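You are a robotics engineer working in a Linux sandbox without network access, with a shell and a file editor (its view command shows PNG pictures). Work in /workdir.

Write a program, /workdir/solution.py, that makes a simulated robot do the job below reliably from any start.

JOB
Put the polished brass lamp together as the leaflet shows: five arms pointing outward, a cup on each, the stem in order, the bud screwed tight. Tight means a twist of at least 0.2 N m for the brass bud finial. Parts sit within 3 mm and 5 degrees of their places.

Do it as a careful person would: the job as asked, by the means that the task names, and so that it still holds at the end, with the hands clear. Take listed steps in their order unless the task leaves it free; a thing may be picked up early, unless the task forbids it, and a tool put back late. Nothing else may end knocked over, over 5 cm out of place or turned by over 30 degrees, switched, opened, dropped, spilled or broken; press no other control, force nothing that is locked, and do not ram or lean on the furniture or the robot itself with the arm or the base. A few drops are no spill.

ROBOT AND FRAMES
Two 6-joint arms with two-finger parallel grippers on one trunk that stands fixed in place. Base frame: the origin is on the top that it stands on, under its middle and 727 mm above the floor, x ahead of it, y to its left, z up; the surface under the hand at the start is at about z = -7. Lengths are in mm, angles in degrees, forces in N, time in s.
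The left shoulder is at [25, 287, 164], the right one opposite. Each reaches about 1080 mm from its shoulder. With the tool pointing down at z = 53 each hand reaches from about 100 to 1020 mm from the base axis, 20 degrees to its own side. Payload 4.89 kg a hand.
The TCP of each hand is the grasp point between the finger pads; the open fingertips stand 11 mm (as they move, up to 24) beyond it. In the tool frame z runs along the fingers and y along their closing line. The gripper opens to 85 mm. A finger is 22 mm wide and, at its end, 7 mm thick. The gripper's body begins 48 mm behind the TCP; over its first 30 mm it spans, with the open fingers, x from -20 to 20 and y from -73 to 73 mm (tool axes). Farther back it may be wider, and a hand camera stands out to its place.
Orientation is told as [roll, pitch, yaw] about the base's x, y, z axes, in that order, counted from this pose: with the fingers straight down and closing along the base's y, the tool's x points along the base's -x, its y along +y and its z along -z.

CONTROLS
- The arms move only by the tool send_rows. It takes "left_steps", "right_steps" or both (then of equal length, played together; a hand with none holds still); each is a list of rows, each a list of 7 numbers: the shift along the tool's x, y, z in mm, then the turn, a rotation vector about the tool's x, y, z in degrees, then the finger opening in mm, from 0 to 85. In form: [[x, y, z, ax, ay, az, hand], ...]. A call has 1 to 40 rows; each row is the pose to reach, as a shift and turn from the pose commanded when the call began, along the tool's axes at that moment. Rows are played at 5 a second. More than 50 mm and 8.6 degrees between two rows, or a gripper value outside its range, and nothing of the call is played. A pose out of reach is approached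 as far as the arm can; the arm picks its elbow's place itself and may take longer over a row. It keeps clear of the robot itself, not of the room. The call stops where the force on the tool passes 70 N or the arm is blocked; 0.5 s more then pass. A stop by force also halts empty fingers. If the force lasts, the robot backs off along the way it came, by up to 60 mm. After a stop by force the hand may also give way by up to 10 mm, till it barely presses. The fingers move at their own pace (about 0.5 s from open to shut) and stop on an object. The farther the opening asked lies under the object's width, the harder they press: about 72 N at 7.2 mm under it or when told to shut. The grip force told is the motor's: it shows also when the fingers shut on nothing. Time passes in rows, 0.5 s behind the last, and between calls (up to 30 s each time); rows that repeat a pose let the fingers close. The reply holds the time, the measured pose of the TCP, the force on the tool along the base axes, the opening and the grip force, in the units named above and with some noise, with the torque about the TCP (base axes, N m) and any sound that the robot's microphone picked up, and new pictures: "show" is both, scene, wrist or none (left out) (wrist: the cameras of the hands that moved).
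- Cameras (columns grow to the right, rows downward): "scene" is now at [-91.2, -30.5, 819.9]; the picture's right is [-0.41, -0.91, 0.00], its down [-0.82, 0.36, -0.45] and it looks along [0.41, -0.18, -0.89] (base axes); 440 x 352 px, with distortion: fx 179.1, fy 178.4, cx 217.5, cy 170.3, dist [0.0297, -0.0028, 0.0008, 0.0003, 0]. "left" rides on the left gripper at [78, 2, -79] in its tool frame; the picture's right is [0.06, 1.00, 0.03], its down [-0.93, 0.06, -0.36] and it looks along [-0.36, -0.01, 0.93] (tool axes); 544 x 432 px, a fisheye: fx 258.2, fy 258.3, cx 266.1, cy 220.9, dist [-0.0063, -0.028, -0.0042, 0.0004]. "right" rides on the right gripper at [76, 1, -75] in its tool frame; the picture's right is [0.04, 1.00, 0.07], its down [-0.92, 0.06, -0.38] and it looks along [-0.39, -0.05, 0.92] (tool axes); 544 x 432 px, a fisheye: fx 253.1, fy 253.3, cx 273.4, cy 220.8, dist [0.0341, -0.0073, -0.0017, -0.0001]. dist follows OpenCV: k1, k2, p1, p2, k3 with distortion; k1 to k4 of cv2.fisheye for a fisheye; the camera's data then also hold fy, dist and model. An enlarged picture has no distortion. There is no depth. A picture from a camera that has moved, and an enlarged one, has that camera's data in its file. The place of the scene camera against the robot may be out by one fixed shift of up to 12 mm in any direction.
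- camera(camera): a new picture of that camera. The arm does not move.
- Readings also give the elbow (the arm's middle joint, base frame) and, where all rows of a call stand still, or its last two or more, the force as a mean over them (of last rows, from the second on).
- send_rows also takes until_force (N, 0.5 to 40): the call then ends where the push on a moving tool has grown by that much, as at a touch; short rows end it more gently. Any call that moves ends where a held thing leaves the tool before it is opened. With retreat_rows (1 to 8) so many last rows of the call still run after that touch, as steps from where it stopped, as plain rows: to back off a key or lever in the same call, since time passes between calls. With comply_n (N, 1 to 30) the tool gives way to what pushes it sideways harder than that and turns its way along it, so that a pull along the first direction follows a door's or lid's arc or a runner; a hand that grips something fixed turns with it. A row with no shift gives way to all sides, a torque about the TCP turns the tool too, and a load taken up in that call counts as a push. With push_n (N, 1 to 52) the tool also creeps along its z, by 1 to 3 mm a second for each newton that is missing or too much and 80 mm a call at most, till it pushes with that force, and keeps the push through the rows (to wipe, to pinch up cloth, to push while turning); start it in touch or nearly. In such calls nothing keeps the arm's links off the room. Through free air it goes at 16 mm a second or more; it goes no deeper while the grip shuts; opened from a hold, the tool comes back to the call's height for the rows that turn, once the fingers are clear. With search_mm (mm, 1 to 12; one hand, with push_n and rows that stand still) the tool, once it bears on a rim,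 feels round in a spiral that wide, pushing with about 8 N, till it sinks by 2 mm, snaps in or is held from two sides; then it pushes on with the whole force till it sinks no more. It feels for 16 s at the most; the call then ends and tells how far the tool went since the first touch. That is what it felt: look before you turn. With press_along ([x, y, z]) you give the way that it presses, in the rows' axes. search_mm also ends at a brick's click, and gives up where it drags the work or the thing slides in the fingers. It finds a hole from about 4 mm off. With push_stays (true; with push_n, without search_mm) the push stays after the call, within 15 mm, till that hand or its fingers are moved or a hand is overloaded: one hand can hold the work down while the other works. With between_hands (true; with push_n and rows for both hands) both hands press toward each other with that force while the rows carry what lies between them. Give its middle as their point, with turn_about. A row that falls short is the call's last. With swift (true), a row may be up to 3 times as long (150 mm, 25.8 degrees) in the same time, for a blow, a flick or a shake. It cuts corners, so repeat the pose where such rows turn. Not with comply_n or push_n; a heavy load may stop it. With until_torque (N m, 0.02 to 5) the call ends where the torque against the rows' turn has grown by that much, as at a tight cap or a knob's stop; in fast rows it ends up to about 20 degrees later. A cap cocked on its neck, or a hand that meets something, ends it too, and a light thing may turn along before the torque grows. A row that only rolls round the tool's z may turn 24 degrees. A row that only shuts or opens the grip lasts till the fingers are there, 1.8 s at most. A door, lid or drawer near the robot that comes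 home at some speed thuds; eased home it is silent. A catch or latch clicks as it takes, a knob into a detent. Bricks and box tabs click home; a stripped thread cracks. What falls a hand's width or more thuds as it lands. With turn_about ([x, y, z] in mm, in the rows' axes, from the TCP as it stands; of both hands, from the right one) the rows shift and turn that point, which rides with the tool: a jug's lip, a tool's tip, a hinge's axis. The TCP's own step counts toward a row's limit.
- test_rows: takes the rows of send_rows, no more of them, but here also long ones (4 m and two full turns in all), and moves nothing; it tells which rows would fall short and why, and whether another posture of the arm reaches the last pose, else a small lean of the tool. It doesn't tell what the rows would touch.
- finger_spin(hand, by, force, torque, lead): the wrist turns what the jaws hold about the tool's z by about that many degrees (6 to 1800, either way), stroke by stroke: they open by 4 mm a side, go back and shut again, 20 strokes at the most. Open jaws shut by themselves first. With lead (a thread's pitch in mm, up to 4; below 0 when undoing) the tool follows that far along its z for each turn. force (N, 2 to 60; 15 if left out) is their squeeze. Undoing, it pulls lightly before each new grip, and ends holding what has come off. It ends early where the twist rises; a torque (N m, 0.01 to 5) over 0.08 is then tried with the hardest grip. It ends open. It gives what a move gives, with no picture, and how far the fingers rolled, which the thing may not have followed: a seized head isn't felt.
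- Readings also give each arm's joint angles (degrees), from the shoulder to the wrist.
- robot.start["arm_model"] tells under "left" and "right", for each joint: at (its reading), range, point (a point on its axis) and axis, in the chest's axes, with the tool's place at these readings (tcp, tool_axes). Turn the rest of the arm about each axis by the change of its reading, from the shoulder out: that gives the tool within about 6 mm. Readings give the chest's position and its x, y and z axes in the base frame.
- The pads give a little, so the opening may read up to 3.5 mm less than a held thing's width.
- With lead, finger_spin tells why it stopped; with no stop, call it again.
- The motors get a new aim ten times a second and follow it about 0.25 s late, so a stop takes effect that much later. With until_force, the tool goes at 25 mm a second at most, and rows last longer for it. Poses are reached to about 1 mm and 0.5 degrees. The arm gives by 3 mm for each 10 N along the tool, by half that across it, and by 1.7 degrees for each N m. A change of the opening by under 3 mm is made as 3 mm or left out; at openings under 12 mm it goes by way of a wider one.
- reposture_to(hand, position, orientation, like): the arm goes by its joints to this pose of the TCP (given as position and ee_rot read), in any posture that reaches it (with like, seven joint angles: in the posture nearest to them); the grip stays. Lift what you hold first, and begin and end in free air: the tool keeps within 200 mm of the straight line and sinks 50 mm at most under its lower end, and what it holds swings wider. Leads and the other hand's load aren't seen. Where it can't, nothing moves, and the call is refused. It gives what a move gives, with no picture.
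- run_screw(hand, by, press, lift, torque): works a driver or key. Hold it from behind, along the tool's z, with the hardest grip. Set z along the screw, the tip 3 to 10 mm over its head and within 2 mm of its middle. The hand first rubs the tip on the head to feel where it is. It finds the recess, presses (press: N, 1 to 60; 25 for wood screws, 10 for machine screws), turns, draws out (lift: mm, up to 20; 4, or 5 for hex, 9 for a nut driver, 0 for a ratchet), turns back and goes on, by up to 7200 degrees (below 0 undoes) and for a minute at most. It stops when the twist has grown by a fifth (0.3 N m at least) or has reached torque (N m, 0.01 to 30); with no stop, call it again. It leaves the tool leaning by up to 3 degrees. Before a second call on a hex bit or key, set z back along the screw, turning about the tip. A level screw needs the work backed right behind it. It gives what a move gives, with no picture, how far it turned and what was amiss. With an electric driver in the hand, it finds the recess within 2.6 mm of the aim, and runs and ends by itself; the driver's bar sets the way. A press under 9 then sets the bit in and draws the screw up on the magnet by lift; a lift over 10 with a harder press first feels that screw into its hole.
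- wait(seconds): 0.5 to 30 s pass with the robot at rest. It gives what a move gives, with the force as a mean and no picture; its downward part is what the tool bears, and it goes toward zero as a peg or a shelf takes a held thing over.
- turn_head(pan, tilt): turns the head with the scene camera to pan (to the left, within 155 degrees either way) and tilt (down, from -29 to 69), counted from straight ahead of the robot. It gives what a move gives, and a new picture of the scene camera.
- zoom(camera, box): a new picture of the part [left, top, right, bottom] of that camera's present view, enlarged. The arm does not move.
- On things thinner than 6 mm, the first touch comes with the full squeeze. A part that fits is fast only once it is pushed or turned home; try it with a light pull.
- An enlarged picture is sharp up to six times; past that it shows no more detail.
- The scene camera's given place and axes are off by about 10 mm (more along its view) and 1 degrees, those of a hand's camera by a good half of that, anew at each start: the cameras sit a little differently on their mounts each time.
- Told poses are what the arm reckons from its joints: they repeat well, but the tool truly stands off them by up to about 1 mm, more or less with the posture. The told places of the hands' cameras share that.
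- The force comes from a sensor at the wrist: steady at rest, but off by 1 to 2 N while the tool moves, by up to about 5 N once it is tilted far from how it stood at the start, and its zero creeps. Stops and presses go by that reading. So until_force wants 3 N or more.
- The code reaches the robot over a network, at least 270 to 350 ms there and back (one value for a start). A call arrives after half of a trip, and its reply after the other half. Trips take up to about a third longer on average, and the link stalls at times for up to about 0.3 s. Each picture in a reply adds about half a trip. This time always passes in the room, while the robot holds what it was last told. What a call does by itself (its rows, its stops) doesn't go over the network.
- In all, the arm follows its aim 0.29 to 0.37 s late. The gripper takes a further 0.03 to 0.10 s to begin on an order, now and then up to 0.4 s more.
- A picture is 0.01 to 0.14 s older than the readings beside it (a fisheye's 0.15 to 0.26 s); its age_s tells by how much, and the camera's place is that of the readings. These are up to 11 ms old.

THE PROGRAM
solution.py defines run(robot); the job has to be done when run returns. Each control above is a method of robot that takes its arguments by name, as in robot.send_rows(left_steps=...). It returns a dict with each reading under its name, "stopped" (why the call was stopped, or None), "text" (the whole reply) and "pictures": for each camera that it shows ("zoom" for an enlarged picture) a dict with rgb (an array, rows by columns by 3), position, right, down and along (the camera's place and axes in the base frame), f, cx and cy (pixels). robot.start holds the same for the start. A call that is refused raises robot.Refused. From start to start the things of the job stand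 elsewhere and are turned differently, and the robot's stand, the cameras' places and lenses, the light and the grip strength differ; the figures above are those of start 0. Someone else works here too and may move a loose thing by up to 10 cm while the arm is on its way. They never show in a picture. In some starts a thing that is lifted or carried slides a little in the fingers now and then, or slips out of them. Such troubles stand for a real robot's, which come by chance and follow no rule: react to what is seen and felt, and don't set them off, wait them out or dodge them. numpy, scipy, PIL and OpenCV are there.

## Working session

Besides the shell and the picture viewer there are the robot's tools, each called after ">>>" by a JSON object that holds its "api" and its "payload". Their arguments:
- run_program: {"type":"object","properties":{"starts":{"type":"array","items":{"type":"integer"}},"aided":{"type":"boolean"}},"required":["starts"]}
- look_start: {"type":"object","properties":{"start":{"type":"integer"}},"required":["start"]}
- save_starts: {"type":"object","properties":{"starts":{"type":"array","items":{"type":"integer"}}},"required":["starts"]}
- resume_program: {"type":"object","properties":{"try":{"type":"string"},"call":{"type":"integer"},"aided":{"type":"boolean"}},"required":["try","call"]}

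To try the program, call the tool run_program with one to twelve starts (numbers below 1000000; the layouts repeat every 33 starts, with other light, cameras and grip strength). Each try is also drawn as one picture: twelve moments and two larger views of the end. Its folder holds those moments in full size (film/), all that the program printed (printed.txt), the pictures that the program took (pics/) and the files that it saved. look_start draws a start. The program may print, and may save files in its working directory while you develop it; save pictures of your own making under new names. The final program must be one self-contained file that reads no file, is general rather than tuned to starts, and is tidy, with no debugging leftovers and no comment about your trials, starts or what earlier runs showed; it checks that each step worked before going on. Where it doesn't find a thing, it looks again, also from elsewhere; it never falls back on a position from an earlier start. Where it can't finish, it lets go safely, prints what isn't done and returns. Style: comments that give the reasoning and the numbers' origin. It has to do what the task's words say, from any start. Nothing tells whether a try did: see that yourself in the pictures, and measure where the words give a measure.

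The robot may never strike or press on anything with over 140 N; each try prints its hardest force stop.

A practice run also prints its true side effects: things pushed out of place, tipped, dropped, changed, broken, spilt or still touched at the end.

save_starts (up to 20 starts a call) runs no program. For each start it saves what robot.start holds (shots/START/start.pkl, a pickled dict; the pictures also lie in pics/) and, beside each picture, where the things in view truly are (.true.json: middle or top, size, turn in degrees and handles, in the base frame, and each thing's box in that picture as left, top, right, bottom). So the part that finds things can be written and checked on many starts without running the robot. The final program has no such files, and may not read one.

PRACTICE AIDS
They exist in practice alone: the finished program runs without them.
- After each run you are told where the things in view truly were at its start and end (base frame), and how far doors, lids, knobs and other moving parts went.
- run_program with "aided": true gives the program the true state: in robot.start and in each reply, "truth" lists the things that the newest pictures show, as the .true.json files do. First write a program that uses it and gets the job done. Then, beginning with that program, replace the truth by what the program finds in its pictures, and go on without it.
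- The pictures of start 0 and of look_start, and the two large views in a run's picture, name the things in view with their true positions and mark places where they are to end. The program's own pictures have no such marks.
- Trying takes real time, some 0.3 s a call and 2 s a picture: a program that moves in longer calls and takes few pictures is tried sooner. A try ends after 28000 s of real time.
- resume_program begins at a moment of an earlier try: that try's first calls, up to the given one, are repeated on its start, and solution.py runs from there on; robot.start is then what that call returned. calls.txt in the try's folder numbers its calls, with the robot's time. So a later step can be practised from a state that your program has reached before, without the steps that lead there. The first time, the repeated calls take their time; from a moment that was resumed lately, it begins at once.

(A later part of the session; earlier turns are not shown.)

>>> {"api": "run_program", "payload": {"starts": [6600,6606,6607,6610,6614,6616,6619,6622,6624,6625,6630,6632]}}

```text
start 6600: the program ran to its end; ended at 1406 s after 569 calls; force stops 0; side effects: none; picture: runs/047_start6600/film.png
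truly, at the start (base frame, mm): branch lamp foot middle [312.0, -113.0, 135.0], turned -118.0 degrees; brass lamp arm middle [189.0, 70.0, 39.0], turned 90.0 degrees; brass lamp arm middle [245.0, 70.0, 39.0], turned 90.0 degrees; brass lamp arm middle [301.0, 69.0, 39.0], turned 90.0 degrees; brass lamp arm middle [357.0, 69.0, 39.0], turned 90.0 degrees; brass lamp arm middle [413.0, 69.0, 39.0], turned 90.0 degrees; small oil cup middle [47.0, 184.0, 6.0], turned -101.0 degrees; small oil cup middle [270.0, 239.0, 15.0], turned -53.0 degrees; small oil cup middle [293.0, 173.0, 15.0], turned -161.0 degrees; small oil cup middle [392.0, 243.0, 15.0], turned -122.0 degrees; small oil cup middle [393.0, 182.0, 15.0], turned -177.0 degrees; brass bell piece middle [164.0, -576.0, 13.0], turned 83.0 degrees; brass ball piece middle [499.0, -265.0, 7.0], turned 95.0 degrees; brass column middle [226.0, -324.0, 28.0], turned -26.0 degrees; large oil bowl middle [364.0, -490.0, 19.0], turned 18.0 degrees; brass collar middle [251.0, -240.0, 10.0], turned 11.0 degrees
truly, at the end (base frame, mm): branch lamp foot middle [313.0, -114.0, 135.0], turned -119.0 degrees; brass lamp arm middle [326.0, -45.0, 103.0], turned 79.0 degrees; brass lamp arm middle [382.0, -105.0, 103.0], turned 7.0 degrees; brass lamp arm middle [343.0, -176.0, 103.0], turned -65.0 degrees; brass lamp arm middle [262.0, -161.0, 103.0], turned -137.0 degrees; brass lamp arm middle [252.0, -80.0, 103.0], turned 151.0 degrees; small oil cup middle [333.0, -10.0, 130.0], turned -164.0 degrees; small oil cup middle [220.0, -63.0, 130.0], turned -91.0 degrees; small oil cup middle [417.0, -101.0, 130.0], turned -34.0 degrees; small oil cup middle [236.0, -186.0, 130.0], turned -122.0 degrees; small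 oil cup middle [359.0, -209.0, 130.0], turned -151.0 degrees; brass bell piece middle [313.0, -114.0, 113.0], turned -106.0 degrees; brass ball piece middle [313.0, -114.0, 140.0], turned 134.0 degrees; brass column middle [313.0, -114.0, 180.0], turned 81.0 degrees; large oil bowl middle [313.0, -113.0, 223.0], turned 81.0 degrees; brass collar middle [313.0, -114.0, 248.0], turned -32.0 degrees

start 6606: the program ran to its end; ended at 1166 s after 434 calls; force stops 0; side effects: none; picture: runs/047_start6606/film.png
truly, at the start (base frame, mm): branch lamp foot middle [263.0, 510.0, 135.0], turned 79.0 degrees; brass lamp arm middle [311.0, 766.0, 38.0], turned 76.0 degrees; brass lamp arm middle [365.0, 752.0, 38.0], turned 76.0 degrees; brass lamp arm middle [419.0, 739.0, 38.0], turned 76.0 degrees; brass lamp arm middle [474.0, 725.0, 38.0], turned 76.0 degrees; brass lamp arm middle [528.0, 711.0, 38.0], turned 76.0 degrees; small oil cup middle [170.0, 883.0, 6.0], turned 113.0 degrees; small oil cup middle [412.0, 879.0, 15.0], turned -2.0 degrees; small oil cup middle [173.0, 275.0, 15.0], turned -76.0 degrees; small oil cup middle [506.0, 921.0, 8.0], turned 145.0 degrees; small oil cup middle [568.0, 839.0, 15.0], turned -72.0 degrees; brass bell piece middle [271.0, 675.0, 15.0], turned -129.0 degrees; brass ball piece middle [551.0, 555.0, 7.0], turned 62.0 degrees; brass column middle [244.0, 138.0, 28.0], turned -130.0 degrees; large oil bowl middle [357.0, 173.0, 19.0], turned -1.0 degrees; brass collar middle [262.0, 168.0, 10.0], turned 150.0 degrees
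truly, at the end (base frame, mm): branch lamp foot middle [431.0, 458.0, 135.0], turned 79.0 degrees; brass lamp arm middle [465.0, 518.0, 103.0], turned 61.0 degrees; brass lamp arm middle [384.0, 509.0, 103.0], turned 133.0 degrees; brass lamp arm middle [500.0, 444.0, 103.0], turned -11.0 degrees; brass lamp arm middle [440.0, 389.0, 103.0], turned -83.0 degrees; brass lamp arm middle [368.0, 428.0, 103.0], turned -155.0 degrees; small oil cup middle [535.0, 438.0, 130.0], turned -179.0 degrees; small oil cup middle [336.0, 413.0, 130.0], turned -138.0 degrees; small oil cup middle [483.0, 550.0, 130.0], turned -6.0 degrees; small oil cup middle [360.0, 535.0, 130.0], turned 5.0 degrees; small oil cup middle [443.0, 353.0, 130.0], turned -14.0 degrees; brass bell piece middle [431.0, 457.0, 112.0], turned -130.0 degrees; brass ball piece middle [432.0, 458.0, 139.0], turned -130.0 degrees; brass column middle [431.0, 457.0, 179.0], turned -71.0 degrees; large oil bowl middle [432.0, 458.0, 222.0], turned 42.0 degrees; brass collar middle [432.0, 458.0, 247.0], turned -152.0 degrees

start 6607: the program ran to its end; ended at 1245 s after 456 calls; force stops 0; side effects: none; picture: runs/047_start6607/film.png
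truly, at the start (base frame, mm): branch lamp foot middle [244.0, -145.0, 138.0], turned 71.0 degrees; brass lamp arm middle [252.0, 110.0, 43.0], turned 84.0 degrees; brass lamp arm middle [307.0, 104.0, 43.0], turned 84.0 degrees; brass lamp arm middle [363.0, 98.0, 43.0], turned 84.0 degrees; brass lamp arm middle [419.0, 92.0, 43.0], turned 84.0 degrees; brass lamp arm middle [474.0, 86.0, 43.0], turned 84.0 degrees; small oil cup middle [96.0, 174.0, 9.0], turned -57.0 degrees; small oil cup middle [472.0, 169.0, 18.0], turned 138.0 degrees; small oil cup middle [417.0, -169.0, 18.0], turned -10.0 degrees; small oil cup middle [357.0, 10.0, 18.0], turned 141.0 degrees; small oil cup middle [183.0, -356.0, 18.0], turned 35.0 degrees; brass bell piece middle [388.0, 201.0, 18.0], turned 66.0 degrees; brass ball piece middle [415.0, 251.0, 19.0], turned 5.0 degrees; brass column middle [277.0, -290.0, 31.0], turned 70.0 degrees; large oil bowl middle [360.0, -472.0, 22.0], turned 55.0 degrees; brass collar middle [188.0, -281.0, 13.0], turned -147.0 degrees
truly, at the end (base frame, mm): branch lamp foot middle [261.0, -112.0, 138.0], turned 71.0 degrees; brass lamp arm middle [195.0, -132.0, 107.0], turned -163.0 degrees; brass lamp arm middle [261.0, -181.0, 107.0], turned -91.0 degrees; brass lamp arm middle [327.0, -134.0, 107.0], turned -19.0 degrees; brass lamp arm middle [221.0, -55.0, 107.0], turned 125.0 degrees; brass lamp arm middle [303.0, -56.0, 107.0], turned 53.0 degrees; small oil cup middle [362.0, -146.0, 133.0], turned -118.0 degrees; small oil cup middle [161.0, -143.0, 134.0], turned 2.0 degrees; small oil cup middle [260.0, -217.0, 133.0], turned 59.0 degrees; small oil cup middle [201.0, -26.0, 133.0], turned 16.0 degrees; small oil cup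 middle [324.0, -27.0, 133.0], turned -12.0 degrees; brass bell piece middle [261.0, -113.0, 116.0], turned 28.0 degrees; brass ball piece middle [261.0, -112.0, 143.0], turned 102.0 degrees; brass column middle [261.0, -112.0, 183.0], turned -49.0 degrees; large oil bowl middle [262.0, -112.0, 226.0], turned 125.0 degrees; brass collar middle [262.0, -112.0, 251.0], turned -46.0 degrees

start 6610: the program ran to its end; ended at 1308 s after 454 calls; force stops 0; side effects: none; picture: runs/047_start6610/film.png
truly, at the start (base frame, mm): branch lamp foot middle [314.0, -47.0, 135.0], turned 161.0 degrees; brass lamp arm middle [190.0, 146.0, 38.0], turned 92.0 degrees; brass lamp arm middle [246.0, 148.0, 38.0], turned 92.0 degrees; brass lamp arm middle [302.0, 151.0, 38.0], turned 92.0 degrees; brass lamp arm middle [358.0, 153.0, 38.0], turned 92.0 degrees; brass lamp arm middle [414.0, 155.0, 38.0], turned 92.0 degrees; small oil cup middle [42.0, 227.0, 5.0], turned -58.0 degrees; small oil cup middle [227.0, 321.0, 14.0], turned -75.0 degrees; small oil cup middle [299.0, 283.0, 14.0], turned -145.0 degrees; small oil cup middle [206.0, -474.0, 14.0], turned 147.0 degrees; small oil cup middle [413.0, 236.0, 14.0], turned -79.0 degrees; brass bell piece middle [428.0, -155.0, 14.0], turned -7.0 degrees; brass ball piece middle [178.0, 14.0, 15.0], turned -79.0 degrees; brass column middle [396.0, -464.0, 27.0], turned 115.0 degrees; large oil bowl middle [466.0, -337.0, 18.0], turned -74.0 degrees; brass collar middle [322.0, -500.0, 5.0], turned 135.0 degrees
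truly, at the end (base frame, mm): branch lamp foot middle [314.0, -47.0, 135.0], turned 161.0 degrees; brass lamp arm middle [337.0, 19.0, 103.0], turned 71.0 degrees; brass lamp arm middle [383.0, -48.0, 103.0], turned -1.0 degrees; brass lamp arm middle [334.0, -113.0, 103.0], turned -73.0 degrees; brass lamp arm middle [257.0, -86.0, 103.0], turned -145.0 degrees; brass lamp arm middle [258.0, -5.0, 103.0], turned 143.0 degrees; small oil cup middle [227.0, -106.0, 129.0], turned -170.0 degrees; small oil cup middle [419.0, -49.0, 129.0], turned -4.0 degrees; small oil cup middle [229.0, 16.0, 129.0], turned 58.0 degrees; small oil cup middle [349.0, 53.0, 129.0], turned 139.0 degrees; small oil cup middle [345.0, -148.0, 129.0], turned 178.0 degrees; brass bell piece middle [314.0, -47.0, 112.0], turned -4.0 degrees; brass ball piece middle [314.0, -47.0, 139.0], turned -9.0 degrees; brass column middle [314.0, -47.0, 179.0], turned 153.0 degrees; large oil bowl middle [314.0, -47.0, 222.0], turned -15.0 degrees; brass collar middle [314.0, -47.0, 247.0], turned -88.0 degrees

start 6614: the program ran to its end; ended at 1217 s after 459 calls; force stops 0; side effects: none; picture: runs/047_start6614/film.png
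truly, at the start (base frame, mm): branch lamp foot middle [359.0, -160.0, 139.0], turned -74.0 degrees; brass lamp arm middle [220.0, 62.0, 43.0], turned 98.0 degrees; brass lamp arm middle [276.0, 70.0, 43.0], turned 98.0 degrees; brass lamp arm middle [331.0, 77.0, 43.0], turned 98.0 degrees; brass lamp arm middle [386.0, 85.0, 43.0], turned 98.0 degrees; brass lamp arm middle [442.0, 93.0, 43.0], turned 98.0 degrees; small oil cup middle [104.0, 146.0, 10.0], turned -120.0 degrees; small oil cup middle [148.0, 76.0, 12.0], turned -154.0 degrees; small oil cup middle [317.0, 187.0, 19.0], turned -9.0 degrees; small oil cup middle [381.0, 204.0, 19.0], turned 8.0 degrees; small oil cup middle [450.0, -75.0, 19.0], turned -36.0 degrees; brass bell piece middle [198.0, -447.0, 10.0], turned -147.0 degrees; brass ball piece middle [442.0, 237.0, 20.0], turned -12.0 degrees; brass column middle [371.0, -471.0, 32.0], turned 134.0 degrees; large oil bowl middle [242.0, -330.0, 23.0], turned 65.0 degrees; brass collar middle [369.0, -55.0, 14.0], turned -23.0 degrees
truly, at the end (base frame, mm): branch lamp foot middle [359.0, -160.0, 139.0], turned -74.0 degrees; brass lamp arm middle [401.0, -105.0, 107.0], turned 52.0 degrees; brass lamp arm middle [425.0, -183.0, 107.0], turned -20.0 degrees; brass lamp arm middle [357.0, -229.0, 107.0], turned -92.0 degrees; brass lamp arm middle [292.0, -179.0, 107.0], turned -164.0 degrees; brass lamp arm middle [320.0, -102.0, 107.0], turned 124.0 degrees; small oil cup middle [258.0, -189.0, 134.0], turned 56.0 degrees; small oil cup middle [300.0, -73.0, 134.0], turned 1.0 degrees; small oil cup middle [458.0, -195.0, 134.0], turned -8.0 degrees; small oil cup middle [356.0, -265.0, 134.0], turned 46.0 degrees; small oil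 cup middle [424.0, -76.0, 134.0], turned -33.0 degrees; brass bell piece middle [359.0, -159.0, 116.0], turned 128.0 degrees; brass ball piece middle [359.0, -160.0, 143.0], turned -142.0 degrees; brass column middle [359.0, -160.0, 183.0], turned -176.0 degrees; large oil bowl middle [359.0, -159.0, 226.0], turned -174.0 degrees; brass collar middle [359.0, -160.0, 251.0], turned -43.0 degrees

start 6616: the program ran to its end; ended at 1170 s after 433 calls; force stops 0; side effects: none; picture: runs/047_start6616/film.png
truly, at the start (base frame, mm): branch lamp foot middle [312.0, -58.0, 137.0], turned -66.0 degrees; brass lamp arm middle [171.0, 85.0, 41.0], turned 102.0 degrees; brass lamp arm middle [226.0, 97.0, 41.0], turned 102.0 degrees; brass lamp arm middle [280.0, 109.0, 41.0], turned 102.0 degrees; brass lamp arm middle [335.0, 121.0, 41.0], turned 102.0 degrees; brass lamp arm middle [390.0, 133.0, 41.0], turned 102.0 degrees; small oil cup middle [83.0, 219.0, 10.0], turned 171.0 degrees; small oil cup middle [204.0, 211.0, 17.0], turned 118.0 degrees; small oil cup middle [374.0, 303.0, 17.0], turned -131.0 degrees; small oil cup middle [287.0, 276.0, 17.0], turned -149.0 degrees; small oil cup middle [460.0, -230.0, 17.0], turned -9.0 degrees; brass bell piece middle [251.0, -380.0, 17.0], turned -152.0 degrees; brass ball piece middle [322.0, 204.0, 18.0], turned 34.0 degrees; brass column middle [329.0, -436.0, 30.0], turned 117.0 degrees; large oil bowl middle [364.0, -502.0, 21.0], turned -167.0 degrees; brass collar middle [343.0, -235.0, 12.0], turned 135.0 degrees
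truly, at the end (base frame, mm): branch lamp foot middle [312.0, -58.0, 137.0], turned -66.0 degrees; brass lamp arm middle [347.0, 2.0, 105.0], turned 60.0 degrees; brass lamp arm middle [380.0, -73.0, 105.0], turned -13.0 degrees; brass lamp arm middle [318.0, -127.0, 105.0], turned -84.0 degrees; brass lamp arm middle [248.0, -86.0, 105.0], turned -156.0 degrees; brass lamp arm middle [266.0, -6.0, 105.0], turned 132.0 degrees; small oil cup middle [242.0, 22.0, 132.0], turned -11.0 degrees; small oil cup middle [215.0, -100.0, 132.0], turned 81.0 degrees; small oil cup middle [415.0, -81.0, 132.0], turned 66.0 degrees; small oil cup middle [366.0, 33.0, 132.0], turned 101.0 degrees; small oil cup middle [322.0, -164.0, 132.0], turned -14.0 degrees; brass bell piece middle [312.0, -58.0, 115.0], turned 104.0 degrees; brass ball piece middle [312.0, -58.0, 142.0], turned -159.0 degrees; brass column middle [312.0, -58.0, 182.0], turned 21.0 degrees; large oil bowl middle [312.0, -58.0, 224.0], turned -89.0 degrees; brass collar middle [312.0, -58.0, 249.0], turned 162.0 degrees

start 6619: the program ran to its end; ended at 1218 s after 467 calls; force stops 0; side effects: none; picture: runs/047_start6619/film.png
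truly, at the start (base frame, mm): branch lamp foot middle [336.0, -97.0, 140.0], turned 89.0 degrees; brass lamp arm middle [205.0, 111.0, 44.0], turned 98.0 degrees; brass lamp arm middle [260.0, 119.0, 44.0], turned 98.0 degrees; brass lamp arm middle [316.0, 128.0, 44.0], turned 98.0 degrees; brass lamp arm middle [371.0, 136.0, 44.0], turned 98.0 degrees; brass lamp arm middle [426.0, 144.0, 44.0], turned 98.0 degrees; small oil cup middle [154.0, 301.0, 13.0], turned 120.0 degrees; small oil cup middle [300.0, 287.0, 20.0], turned -96.0 degrees; small oil cup middle [396.0, 376.0, 11.0], turned -1.0 degrees; small oil cup middle [197.0, 25.0, 20.0], turned -38.0 degrees; small oil cup middle [423.0, 46.0, 20.0], turned -170.0 degrees; brass bell piece middle [225.0, -387.0, 16.0], turned 125.0 degrees; brass ball piece middle [411.0, 249.0, 21.0], turned -3.0 degrees; brass column middle [376.0, -345.0, 33.0], turned 116.0 degrees; large oil bowl middle [520.0, -451.0, 24.0], turned -123.0 degrees; brass collar middle [206.0, -234.0, 10.0], turned 168.0 degrees
truly, at the end (base frame, mm): branch lamp foot middle [336.0, -97.0, 140.0], turned 89.0 degrees; brass lamp arm middle [281.0, -55.0, 108.0], turned 143.0 degrees; brass lamp arm middle [279.0, -137.0, 108.0], turned -145.0 degrees; brass lamp arm middle [357.0, -163.0, 108.0], turned -73.0 degrees; brass lamp arm middle [406.0, -98.0, 108.0], turned -1.0 degrees; brass lamp arm middle [359.0, -31.0, 108.0], turned 71.0 degrees; small oil cup middle [371.0, 3.0, 135.0], turned -178.0 degrees; small oil cup middle [252.0, -33.0, 135.0], turned 168.0 degrees; small oil cup middle [442.0, -99.0, 135.0], turned -81.0 degrees; small oil cup middle [250.0, -158.0, 135.0], turned 57.0 degrees; small oil cup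 middle [368.0, -198.0, 135.0], turned -113.0 degrees; brass bell piece middle [336.0, -97.0, 118.0], turned 78.0 degrees; brass ball piece middle [337.0, -97.0, 145.0], turned 156.0 degrees; large oil bowl middle [336.0, -97.0, 228.0], turned -74.0 degrees; brass collar middle [336.0, -97.0, 253.0], turned -159.0 degrees; brass bud finial middle [336.0, -97.0, 292.0], turned -148.0 degrees

start 6622: the program ran to its end; ended at 1730 s after 583 calls; force stops 0; side effects: none; picture: runs/047_start6622/film.png
truly, at the start (base frame, mm): branch lamp foot middle [247.0, -57.0, 134.0], turned -70.0 degrees; brass lamp arm middle [108.0, 121.0, 38.0], turned 102.0 degrees; brass lamp arm middle [163.0, 133.0, 38.0], turned 102.0 degrees; brass lamp arm middle [218.0, 144.0, 38.0], turned 102.0 degrees; brass lamp arm middle [272.0, 156.0, 38.0], turned 102.0 degrees; brass lamp arm middle [327.0, 167.0, 38.0], turned 102.0 degrees; small oil cup middle [73.0, 226.0, 14.0], turned -63.0 degrees; small oil cup middle [45.0, 81.0, 7.0], turned 93.0 degrees; small oil cup middle [108.0, 2.0, 14.0], turned -103.0 degrees; small oil cup middle [434.0, -190.0, 14.0], turned -11.0 degrees; small oil cup middle [184.0, 250.0, 14.0], turned 46.0 degrees; brass bell piece middle [188.0, -341.0, 14.0], turned -104.0 degrees; brass ball piece middle [287.0, 323.0, 15.0], turned -53.0 degrees; brass column middle [215.0, -230.0, 27.0], turned -14.0 degrees; large oil bowl middle [467.0, -331.0, 18.0], turned 101.0 degrees; brass collar middle [390.0, -444.0, 9.0], turned 5.0 degrees
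truly, at the end (base frame, mm): branch lamp foot middle [247.0, -57.0, 134.0], turned -70.0 degrees; brass lamp arm middle [182.0, -82.0, 102.0], turned -160.0 degrees; brass lamp arm middle [204.0, -3.0, 102.0], turned 128.0 degrees; brass lamp arm middle [250.0, -127.0, 102.0], turned -88.0 degrees; brass lamp arm middle [314.0, -76.0, 102.0], turned -16.0 degrees; brass lamp arm middle [285.0, 0.0, 102.0], turned 57.0 degrees; small oil cup middle [148.0, -94.0, 129.0], turned 103.0 degrees; small oil cup middle [181.0, 26.0, 129.0], turned 11.0 degrees; small oil cup middle [252.0, -163.0, 129.0], turned -22.0 degrees; small oil cup middle [348.0, -86.0, 129.0], turned 61.0 degrees; small oil cup middle [305.0, 31.0, 129.0], turned -148.0 degrees; brass bell piece middle [247.0, -57.0, 112.0], turned -90.0 degrees; brass ball piece middle [248.0, -57.0, 139.0], turned 31.0 degrees; brass column middle [247.0, -57.0, 179.0], turned -169.0 degrees; large oil bowl middle [247.0, -58.0, 221.0], turned 156.0 degrees; brass collar middle [247.0, -57.0, 246.0], turned 80.0 degrees

start 6624: the program ran to its end; ended at 1146 s after 440 calls; force stops 0; side effects: none; picture: runs/047_start6624/film.png
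truly, at the start (base frame, mm): branch lamp foot middle [211.0, -56.0, 141.0], turned -105.0 degrees; brass lamp arm middle [216.0, 110.0, 44.0], turned 94.0 degrees; brass lamp arm middle [272.0, 113.0, 45.0], turned 94.0 degrees; brass lamp arm middle [328.0, 117.0, 45.0], turned 94.0 degrees; brass lamp arm middle [384.0, 120.0, 45.0], turned 94.0 degrees; brass lamp arm middle [440.0, 124.0, 45.0], turned 94.0 degrees; small oil cup middle [71.0, 198.0, 11.0], turned 124.0 degrees; small oil cup middle [451.0, 250.0, 20.0], turned 171.0 degrees; small oil cup middle [421.0, -172.0, 20.0], turned -8.0 degrees; small oil cup middle [321.0, 14.0, 20.0], turned 69.0 degrees; small oil cup middle [350.0, 211.0, 20.0], turned -132.0 degrees; brass bell piece middle [198.0, -377.0, 17.0], turned -105.0 degrees; brass ball piece middle [252.0, 292.0, 21.0], turned -42.0 degrees; brass column middle [212.0, -221.0, 33.0], turned 132.0 degrees; large oil bowl middle [372.0, -487.0, 24.0], turned -37.0 degrees; brass collar middle [481.0, -396.0, 15.0], turned 60.0 degrees
truly, at the end (base frame, mm): branch lamp foot middle [211.0, -57.0, 140.0], turned -105.0 degrees; brass lamp arm middle [255.0, -110.0, 109.0], turned -51.0 degrees; brass lamp arm middle [173.0, -115.0, 109.0], turned -123.0 degrees; brass lamp arm middle [276.0, -32.0, 109.0], turned 21.0 degrees; brass lamp arm middle [144.0, -39.0, 109.0], turned 165.0 degrees; brass lamp arm middle [207.0, 13.0, 109.0], turned 93.0 degrees; small oil cup middle [109.0, -30.0, 136.0], turned 99.0 degrees; small oil cup middle [153.0, -145.0, 136.0], turned 179.0 degrees; small oil cup middle [277.0, -138.0, 136.0], turned 121.0 degrees; small oil cup middle [205.0, 49.0, 136.0], turned 32.0 degrees; small oil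 cup middle [309.0, -19.0, 136.0], turned -130.0 degrees; brass bell piece middle [211.0, -56.0, 118.0], turned -56.0 degrees; brass ball piece middle [211.0, -56.0, 145.0], turned 89.0 degrees; brass column middle [211.0, -56.0, 185.0], turned -178.0 degrees; large oil bowl middle [211.0, -57.0, 228.0], turned 60.0 degrees; brass collar middle [211.0, -57.0, 253.0], turned 131.0 degrees

start 6625: the program ran to its end; ended at 1157 s after 454 calls; force stops 0; side effects: none; picture: runs/047_start6625/film.png
truly, at the start (base frame, mm): branch lamp foot middle [337.0, -51.0, 141.0], turned 3.0 degrees; brass lamp arm middle [171.0, 107.0, 46.0], turned 101.0 degrees; brass lamp arm middle [226.0, 118.0, 45.0], turned 101.0 degrees; brass lamp arm middle [281.0, 129.0, 46.0], turned 101.0 degrees; brass lamp arm middle [336.0, 140.0, 46.0], turned 101.0 degrees; brass lamp arm middle [391.0, 151.0, 46.0], turned 101.0 degrees; small oil cup middle [39.0, 211.0, 12.0], turned 145.0 degrees; small oil cup middle [355.0, 312.0, 21.0], turned -123.0 degrees; small oil cup middle [287.0, 216.0, 21.0], turned -71.0 degrees; small oil cup middle [327.0, -453.0, 21.0], turned -159.0 degrees; small oil cup middle [388.0, 245.0, 21.0], turned -56.0 degrees; brass bell piece middle [222.0, 299.0, 21.0], turned 132.0 degrees; brass ball piece middle [526.0, -51.0, 13.0], turned -18.0 degrees; brass column middle [251.0, -305.0, 34.0], turned -106.0 degrees; large oil bowl middle [403.0, -416.0, 25.0], turned -102.0 degrees; brass collar middle [328.0, -370.0, 16.0], turned 177.0 degrees
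truly, at the end (base frame, mm): branch lamp foot middle [338.0, -50.0, 141.0], turned 3.0 degrees; brass lamp arm middle [294.0, 4.0, 109.0], turned 129.0 degrees; brass lamp arm middle [273.0, -75.0, 109.0], turned -159.0 degrees; brass lamp arm middle [341.0, -120.0, 109.0], turned -87.0 degrees; brass lamp arm middle [405.0, -69.0, 109.0], turned -15.0 degrees; brass lamp arm middle [376.0, 8.0, 109.0], turned 57.0 degrees; small oil cup middle [239.0, -87.0, 136.0], turned 85.0 degrees; small oil cup middle [440.0, -78.0, 136.0], turned 131.0 degrees; small oil cup middle [396.0, 38.0, 136.0], turned -85.0 degrees; small oil cup middle [272.0, 32.0, 136.0], turned -161.0 degrees; small oil cup middle [343.0, -157.0, 136.0], turned -160.0 degrees; brass bell piece middle [337.0, -50.0, 119.0], turned -131.0 degrees; brass ball piece middle [338.0, -51.0, 146.0], turned 4.0 degrees; brass column middle [338.0, -50.0, 186.0], turned 39.0 degrees; large oil bowl middle [338.0, -50.0, 229.0], turned 160.0 degrees; brass collar middle [337.0, -50.0, 254.0], turned -128.0 degrees

start 6630: the program ran to its end; ended at 1254 s after 443 calls; force stops 0; side effects: none; picture: runs/047_start6630/film.png
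truly, at the start (base frame, mm): branch lamp foot middle [224.0, -141.0, 134.0], turned -163.0 degrees; brass lamp arm middle [182.0, 70.0, 38.0], turned 96.0 degrees; brass lamp arm middle [237.0, 76.0, 38.0], turned 98.0 degrees; brass lamp arm middle [293.0, 82.0, 38.0], turned 96.0 degrees; brass lamp arm middle [349.0, 88.0, 38.0], turned 96.0 degrees; brass lamp arm middle [405.0, 94.0, 38.0], turned 96.0 degrees; small oil cup middle [74.0, 187.0, 5.0], turned -25.0 degrees; small oil cup middle [247.0, -504.0, 14.0], turned -80.0 degrees; small oil cup middle [313.0, -28.0, 14.0], turned 2.0 degrees; small oil cup middle [351.0, 184.0, 14.0], turned 116.0 degrees; small oil cup middle [397.0, -169.0, 14.0], turned 178.0 degrees; brass bell piece middle [270.0, 202.0, 14.0], turned -157.0 degrees; brass ball piece middle [334.0, 245.0, 15.0], turned -162.0 degrees; brass column middle [246.0, -384.0, 27.0], turned 124.0 degrees; large oil bowl middle [391.0, -459.0, 18.0], turned 179.0 degrees; brass collar middle [215.0, -281.0, 9.0], turned 127.0 degrees
truly, at the end (base frame, mm): branch lamp foot middle [296.0, -127.0, 134.0], turned -163.0 degrees; brass lamp arm middle [353.0, -87.0, 102.0], turned 35.0 degrees; brass lamp arm middle [352.0, -169.0, 102.0], turned -37.0 degrees; brass lamp arm middle [274.0, -193.0, 102.0], turned -109.0 degrees; brass lamp arm middle [227.0, -127.0, 102.0], turned 179.0 degrees; brass lamp arm middle [275.0, -61.0, 102.0], turned 107.0 degrees; small oil cup middle [381.0, -190.0, 129.0], turned 39.0 degrees; small oil cup middle [191.0, -126.0, 129.0], turned 39.0 degrees; small oil cup middle [382.0, -67.0, 129.0], turned -22.0 degrees; small oil cup middle [262.0, -227.0, 129.0], turned -112.0 degrees; small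 oil cup middle [264.0, -26.0, 129.0], turned 15.0 degrees; brass bell piece middle [296.0, -128.0, 112.0], turned -3.0 degrees; brass ball piece middle [296.0, -127.0, 139.0], turned -8.0 degrees; brass column middle [296.0, -128.0, 179.0], turned -121.0 degrees; large oil bowl middle [296.0, -127.0, 221.0], turned -128.0 degrees; brass collar middle [296.0, -127.0, 246.0], turned 101.0 degrees

start 6632: the program ran to its end; ended at 1147 s after 429 calls; force stops 0; side effects: none; picture: runs/047_start6632/film.png
truly, at the start (base frame, mm): branch lamp foot middle [342.0, -131.0, 140.0], turned 0.0 degrees; brass lamp arm middle [158.0, 114.0, 45.0], turned 101.0 degrees; brass lamp arm middle [213.0, 125.0, 44.0], turned 101.0 degrees; brass lamp arm middle [268.0, 136.0, 44.0], turned 101.0 degrees; brass lamp arm middle [323.0, 147.0, 45.0], turned 101.0 degrees; brass lamp arm middle [378.0, 158.0, 44.0], turned 101.0 degrees; small oil cup middle [33.0, 140.0, 11.0], turned -77.0 degrees; small oil cup middle [155.0, 329.0, 11.0], turned -7.0 degrees; small oil cup middle [328.0, 305.0, 20.0], turned 17.0 degrees; small oil cup middle [300.0, -423.0, 20.0], turned -137.0 degrees; small oil cup middle [315.0, 244.0, 20.0], turned -105.0 degrees; brass bell piece middle [203.0, 36.0, 20.0], turned 48.0 degrees; brass ball piece middle [458.0, -189.0, 21.0], turned -112.0 degrees; brass column middle [359.0, -447.0, 33.0], turned -88.0 degrees; large oil bowl middle [236.0, -331.0, 24.0], turned -24.0 degrees; brass collar middle [359.0, -272.0, 15.0], turned 76.0 degrees
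truly, at the end (base frame, mm): branch lamp foot middle [342.0, -131.0, 140.0], turned 0.0 degrees; brass lamp arm middle [302.0, -75.0, 109.0], turned 126.0 degrees; brass lamp arm middle [276.0, -152.0, 109.0], turned -162.0 degrees; brass lamp arm middle [342.0, -201.0, 109.0], turned -90.0 degrees; brass lamp arm middle [408.0, -153.0, 109.0], turned -18.0 degrees; brass lamp arm middle [383.0, -75.0, 109.0], turned 54.0 degrees; small oil cup middle [242.0, -163.0, 136.0], turned 61.0 degrees; small oil cup middle [281.0, -46.0, 135.0], turned -162.0 degrees; small oil cup middle [443.0, -164.0, 136.0], turned 29.0 degrees; small oil cup middle [405.0, -46.0, 136.0], turned -73.0 degrees; small oil cup middle [342.0, -237.0, 135.0], turned -55.0 degrees; brass bell piece middle [342.0, -131.0, 118.0], turned 76.0 degrees; brass ball piece middle [343.0, -131.0, 145.0], turned -109.0 degrees; brass column middle [342.0, -131.0, 185.0], turned -25.0 degrees; large oil bowl middle [342.0, -131.0, 228.0], turned 108.0 degrees; brass collar middle [342.0, -131.0, 253.0], turned 58.0 degrees
```

```bash
cd /workdir && cp -r src pics/src_047 && ls runs | tail -15 && cat final.sh && cat dev/show.sh
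```

```text
mock_start18
mock_start19
mock_start2
mock_start20
mock_start22
mock_start24
mock_start25
mock_start3
mock_start32
mock_start4
mock_start48
mock_start6
mock_start7
mock_start8
mock_start9
cd /workdir; cat src/*.py > dev/lamp.py; grep -vE '^\s*note\(' dev/lamp.py > solution.py; python3 dev/lint.py
# usage: show.sh RUN [pattern]
for d in /workdir/runs/$1_start*; do echo "== ${d##*/}"; grep -E "${2:-STOP s|Error|Trouble|together|Giving|^The |leant|sound|heard|^real}" $d/notes.txt | cut -c1-${3:-160} | uniq -c | sed 's/^ *1 //' | head -${4:-14}; done
```

```bash
cd /workdir && sh dev/show.sh 047 | cut -c1-220 | head -80
```

```text
== 047_start6600
Trouble: the fingers shut to 0 mm, which is not the bud's width.
Trouble: the left arm fell short.
Trouble: the left hand caught on something.
Trouble: the arm does not go down to its seat.
   STOP send_rows stopped in row 5 (right hand): the held thing left the tool; the commanded pose is now the measured one
Trouble: the bell slipped out of the fingers.
   STOP send_rows stopped in row 7 (right hand): the held thing left the tool; the commanded pose is now the measured one
Trouble: the bell slipped out of the fingers.
The lamp is together.
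real 1981.7298095226288 cpu 121.758114264
real rss 196
== 047_start6606
The lamp is together.
real 1634.1728610992432 cpu 112.690338398
real rss 216
== 047_start6607
The lamp is together.
real 1868.186446905136 cpu 130.890504309
real rss 232
== 047_start6610
Trouble: no free way for the left arm.
The lamp is together.
real 1826.7201704978943 cpu 165.652833894
real rss 216
== 047_start6614
The lamp is together.
real 1650.164073228836 cpu 100.197963175
real rss 219
== 047_start6616
   STOP send_rows stopped in row 8 (right hand): the held thing left the tool; the commanded pose is now the measured one
Trouble: the column slipped out of the fingers.
The lamp is together.
real 1631.9030423164368 cpu 96.800002897
real rss 195
== 047_start6619
The lamp is together.
real 1771.1072709560394 cpu 108.318121124
real rss 197
== 047_start6622
   STOP send_rows stopped in row 15 (right hand): the held thing left the tool; the commanded pose is now the measured one
Trouble: the arm slipped out of the fingers.
Trouble: the fingers shut to 5 mm, which is not the arm's width.
Trouble: the arm lies otherwise than was thought.
   STOP send_rows stopped in row 7 (right hand): the held thing left the tool; the commanded pose is now the measured one
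Trouble: the bud slipped out of the fingers.
The lamp is together.
real 2391.63449883461 cpu 348.354236069
real rss 199
== 047_start6624
The lamp is together.
real 1692.1808505058289 cpu 110.763318736
real rss 203
== 047_start6625
   STOP send_rows stopped in row 13 (right hand): the held thing left the tool; the commanded pose is now the measured one
Trouble: the bowl slipped out of the fingers.
The lamp is together.
real 1647.9563009738922 cpu 100.031056506
real rss 218
== 047_start6630
The lamp is together.
real 1755.2528269290924 cpu 125.068704286
real rss 237
== 047_start6632
Trouble: the fingers shut to 0 mm, which is not the column's width.
The lamp is together.
real 1564.6384541988373 cpu 111.867743596
real rss 215
```

```bash
cd /workdir && grep -H "placed best=bud\|finger_spin" runs/047_*/notes.txt | cut -c1-260 | head -70; ls runs/047_start6600; cat dev/t41.py
```

```text
runs/047_start6600/notes.txt:   STOP finger_spin the twist at the wrist rose to the torque asked for
runs/047_start6600/notes.txt:197 1185s placed best=bud [312.9 -113.8 255.1 t0.1 h7.3] moved=[0.13 0.09 0.02] share=0.85 n=132
runs/047_start6606/notes.txt:   STOP finger_spin the twist at the wrist rose to the torque asked for
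runs/047_start6606/notes.txt:156 944s placed best=bud [432.2 458.1 255.2 t0.2 h-11.7] moved=[0.38 0.61 -0.51] share=0.825 n=132
runs/047_start6607/notes.txt:   STOP finger_spin the twist at the wrist rose to the torque asked for
runs/047_start6607/notes.txt:154 1002s placed best=bud [261.5 -111.3 259.4 t0.4 h-19.1] moved=[0.11 -0.56 -0.22] share=0.771 n=128
runs/047_start6610/notes.txt:   STOP finger_spin the twist at the wrist rose to the torque asked for
runs/047_start6610/notes.txt:149 992s placed best=bud [314.1 -46.5 253.5 t0.1 h-0.9] moved=[0.46 0.48 -0.36] share=0.784 n=129
runs/047_start6614/notes.txt:   STOP finger_spin the twist at the wrist rose to the torque asked for
runs/047_start6614/notes.txt:151 955s placed best=bud [358.4 -159.3 259.2 t0.2 h-19.3] moved=[-0.22 -0.30 -0.93] share=0.853 n=138
runs/047_start6616/notes.txt:   STOP finger_spin the twist at the wrist rose to the torque asked for
runs/047_start6616/notes.txt:144 928s placed best=bud [312.3 -57.6 257.2 t0.1 h-12.4] moved=[-0.06 -0.58 -0.64] share=0.83 n=135
runs/047_start6619/notes.txt:   STOP finger_spin the twist at the wrist rose to the torque asked for
runs/047_start6619/notes.txt:150 951s placed best=bud [336.2 -97.1 260.4 t0.1 h-0.6] moved=[-0.23 0.31 -0.25] share=0.826 n=135
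runs/047_start6622/notes.txt:   STOP finger_spin the twist at the wrist rose to the torque asked for
runs/047_start6622/notes.txt:239 1456s placed best=bud [247.6 -57.2 254.7 t0.0 h-15.8] moved=[0.38 -0.29 -0.33] share=0.819 n=133
runs/047_start6624/notes.txt:   STOP finger_spin the twist at the wrist rose to the torque asked for
runs/047_start6624/notes.txt:151 926s placed best=bud [211.0 -56.7 260.8 t0.5 h21.0] moved=[0.33 0.48 -0.51] share=0.738 n=132
runs/047_start6625/notes.txt:   STOP finger_spin the twist at the wrist rose to the torque asked for
runs/047_start6625/notes.txt:158 926s placed best=bud [339.0 -50.2 261.3 t0.3 h-15.6] moved=[0.25 -0.36 -0.35] share=0.774 n=129
runs/047_start6630/notes.txt:   STOP finger_spin the twist at the wrist rose to the torque asked for
runs/047_start6630/notes.txt:146 1010s placed best=bud [296.0 -126.6 254.1 t0.3 h-36.1] moved=[0.22 -0.19 -0.78] share=0.822 n=136
runs/047_start6632/notes.txt:   STOP finger_spin the twist at the wrist rose to the torque asked for
runs/047_start6632/notes.txt:143 920s placed best=bud [342.3 -131.1 261.0 t0.5 h-18.2] moved=[-0.05 -0.21 -0.09] share=0.86 n=136
calls.txt
film
film.png
log.pkl
notes.txt
pics
printed.txt
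solution.py
# montage of the best picture of the bud after screwing; usage: RUN start:x,y,zmiddle ...
import sys,glob,json;sys.path.insert(0,'dev')
from logs import *
run=sys.argv[1];tiles=[]
for a in sys.argv[2:]:
    s,p=a.split(':');p=np.array(eval(p),float);d=f'runs/{run}_start{s}'
    calls=[l.split()[3] for l in open(d+'/calls.txt') if len(l.split())>3]
    last=max(i for i,c in enumerate(calls) if c=='finger_spin');nz=calls[:last].count('zoom')
    foot=pose(p-FOOT.centre);h=HUB_TOP+sum(x.height for x in STEM);bud=foot@pose(h*UP)
    C=[];F=sorted(glob.glob(d+'/pics/*_zoom.json'));assert len(F)==calls.count('zoom'),(len(F),calls.count('zoom'))
    for f in F[nz:]:
        pic=json.load(open(f));pic['rgb']=cv2.imread(f[:-4]+'png')[...,::-1].copy();v=View(pic)
        if v.within(v.project(bud[:3,3]),8): C.append((angle(v.eye-bud[:3,3],UP),v.scale(bud[:3,3]),f,v,v.within(v.project(apply(bud,BUD.skin))).mean()))
    if not C: print(s,'no picture');continue
    an,sc,f,v,sh=max(C,key=lambda c:np.sin(np.radians(c[0]))*min(c[1],3)*c[4]);print(s,len(C),f,round(an),round(sc,1),round(sh,2))
    c=v.project(bud[:3,3]+15*UP);r=60*sc
    M=np.array([[150/r,0,150-c[0]*150/r],[0,150/r,150-c[1]*150/r]]);t=cv2.warpAffine(v.rgb[...,::-1].copy(),M,(300,300));cv2.putText(t,s,(4,20),0,.7,(255,255,255),2);tiles.append(t)
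while len(tiles)%4: tiles.append(0*tiles[0])
if tiles: cv2.imwrite('pics/m0.png',np.vstack([np.hstack(tiles[i:i+4]) for i in range(0,len(tiles),4)]))
```

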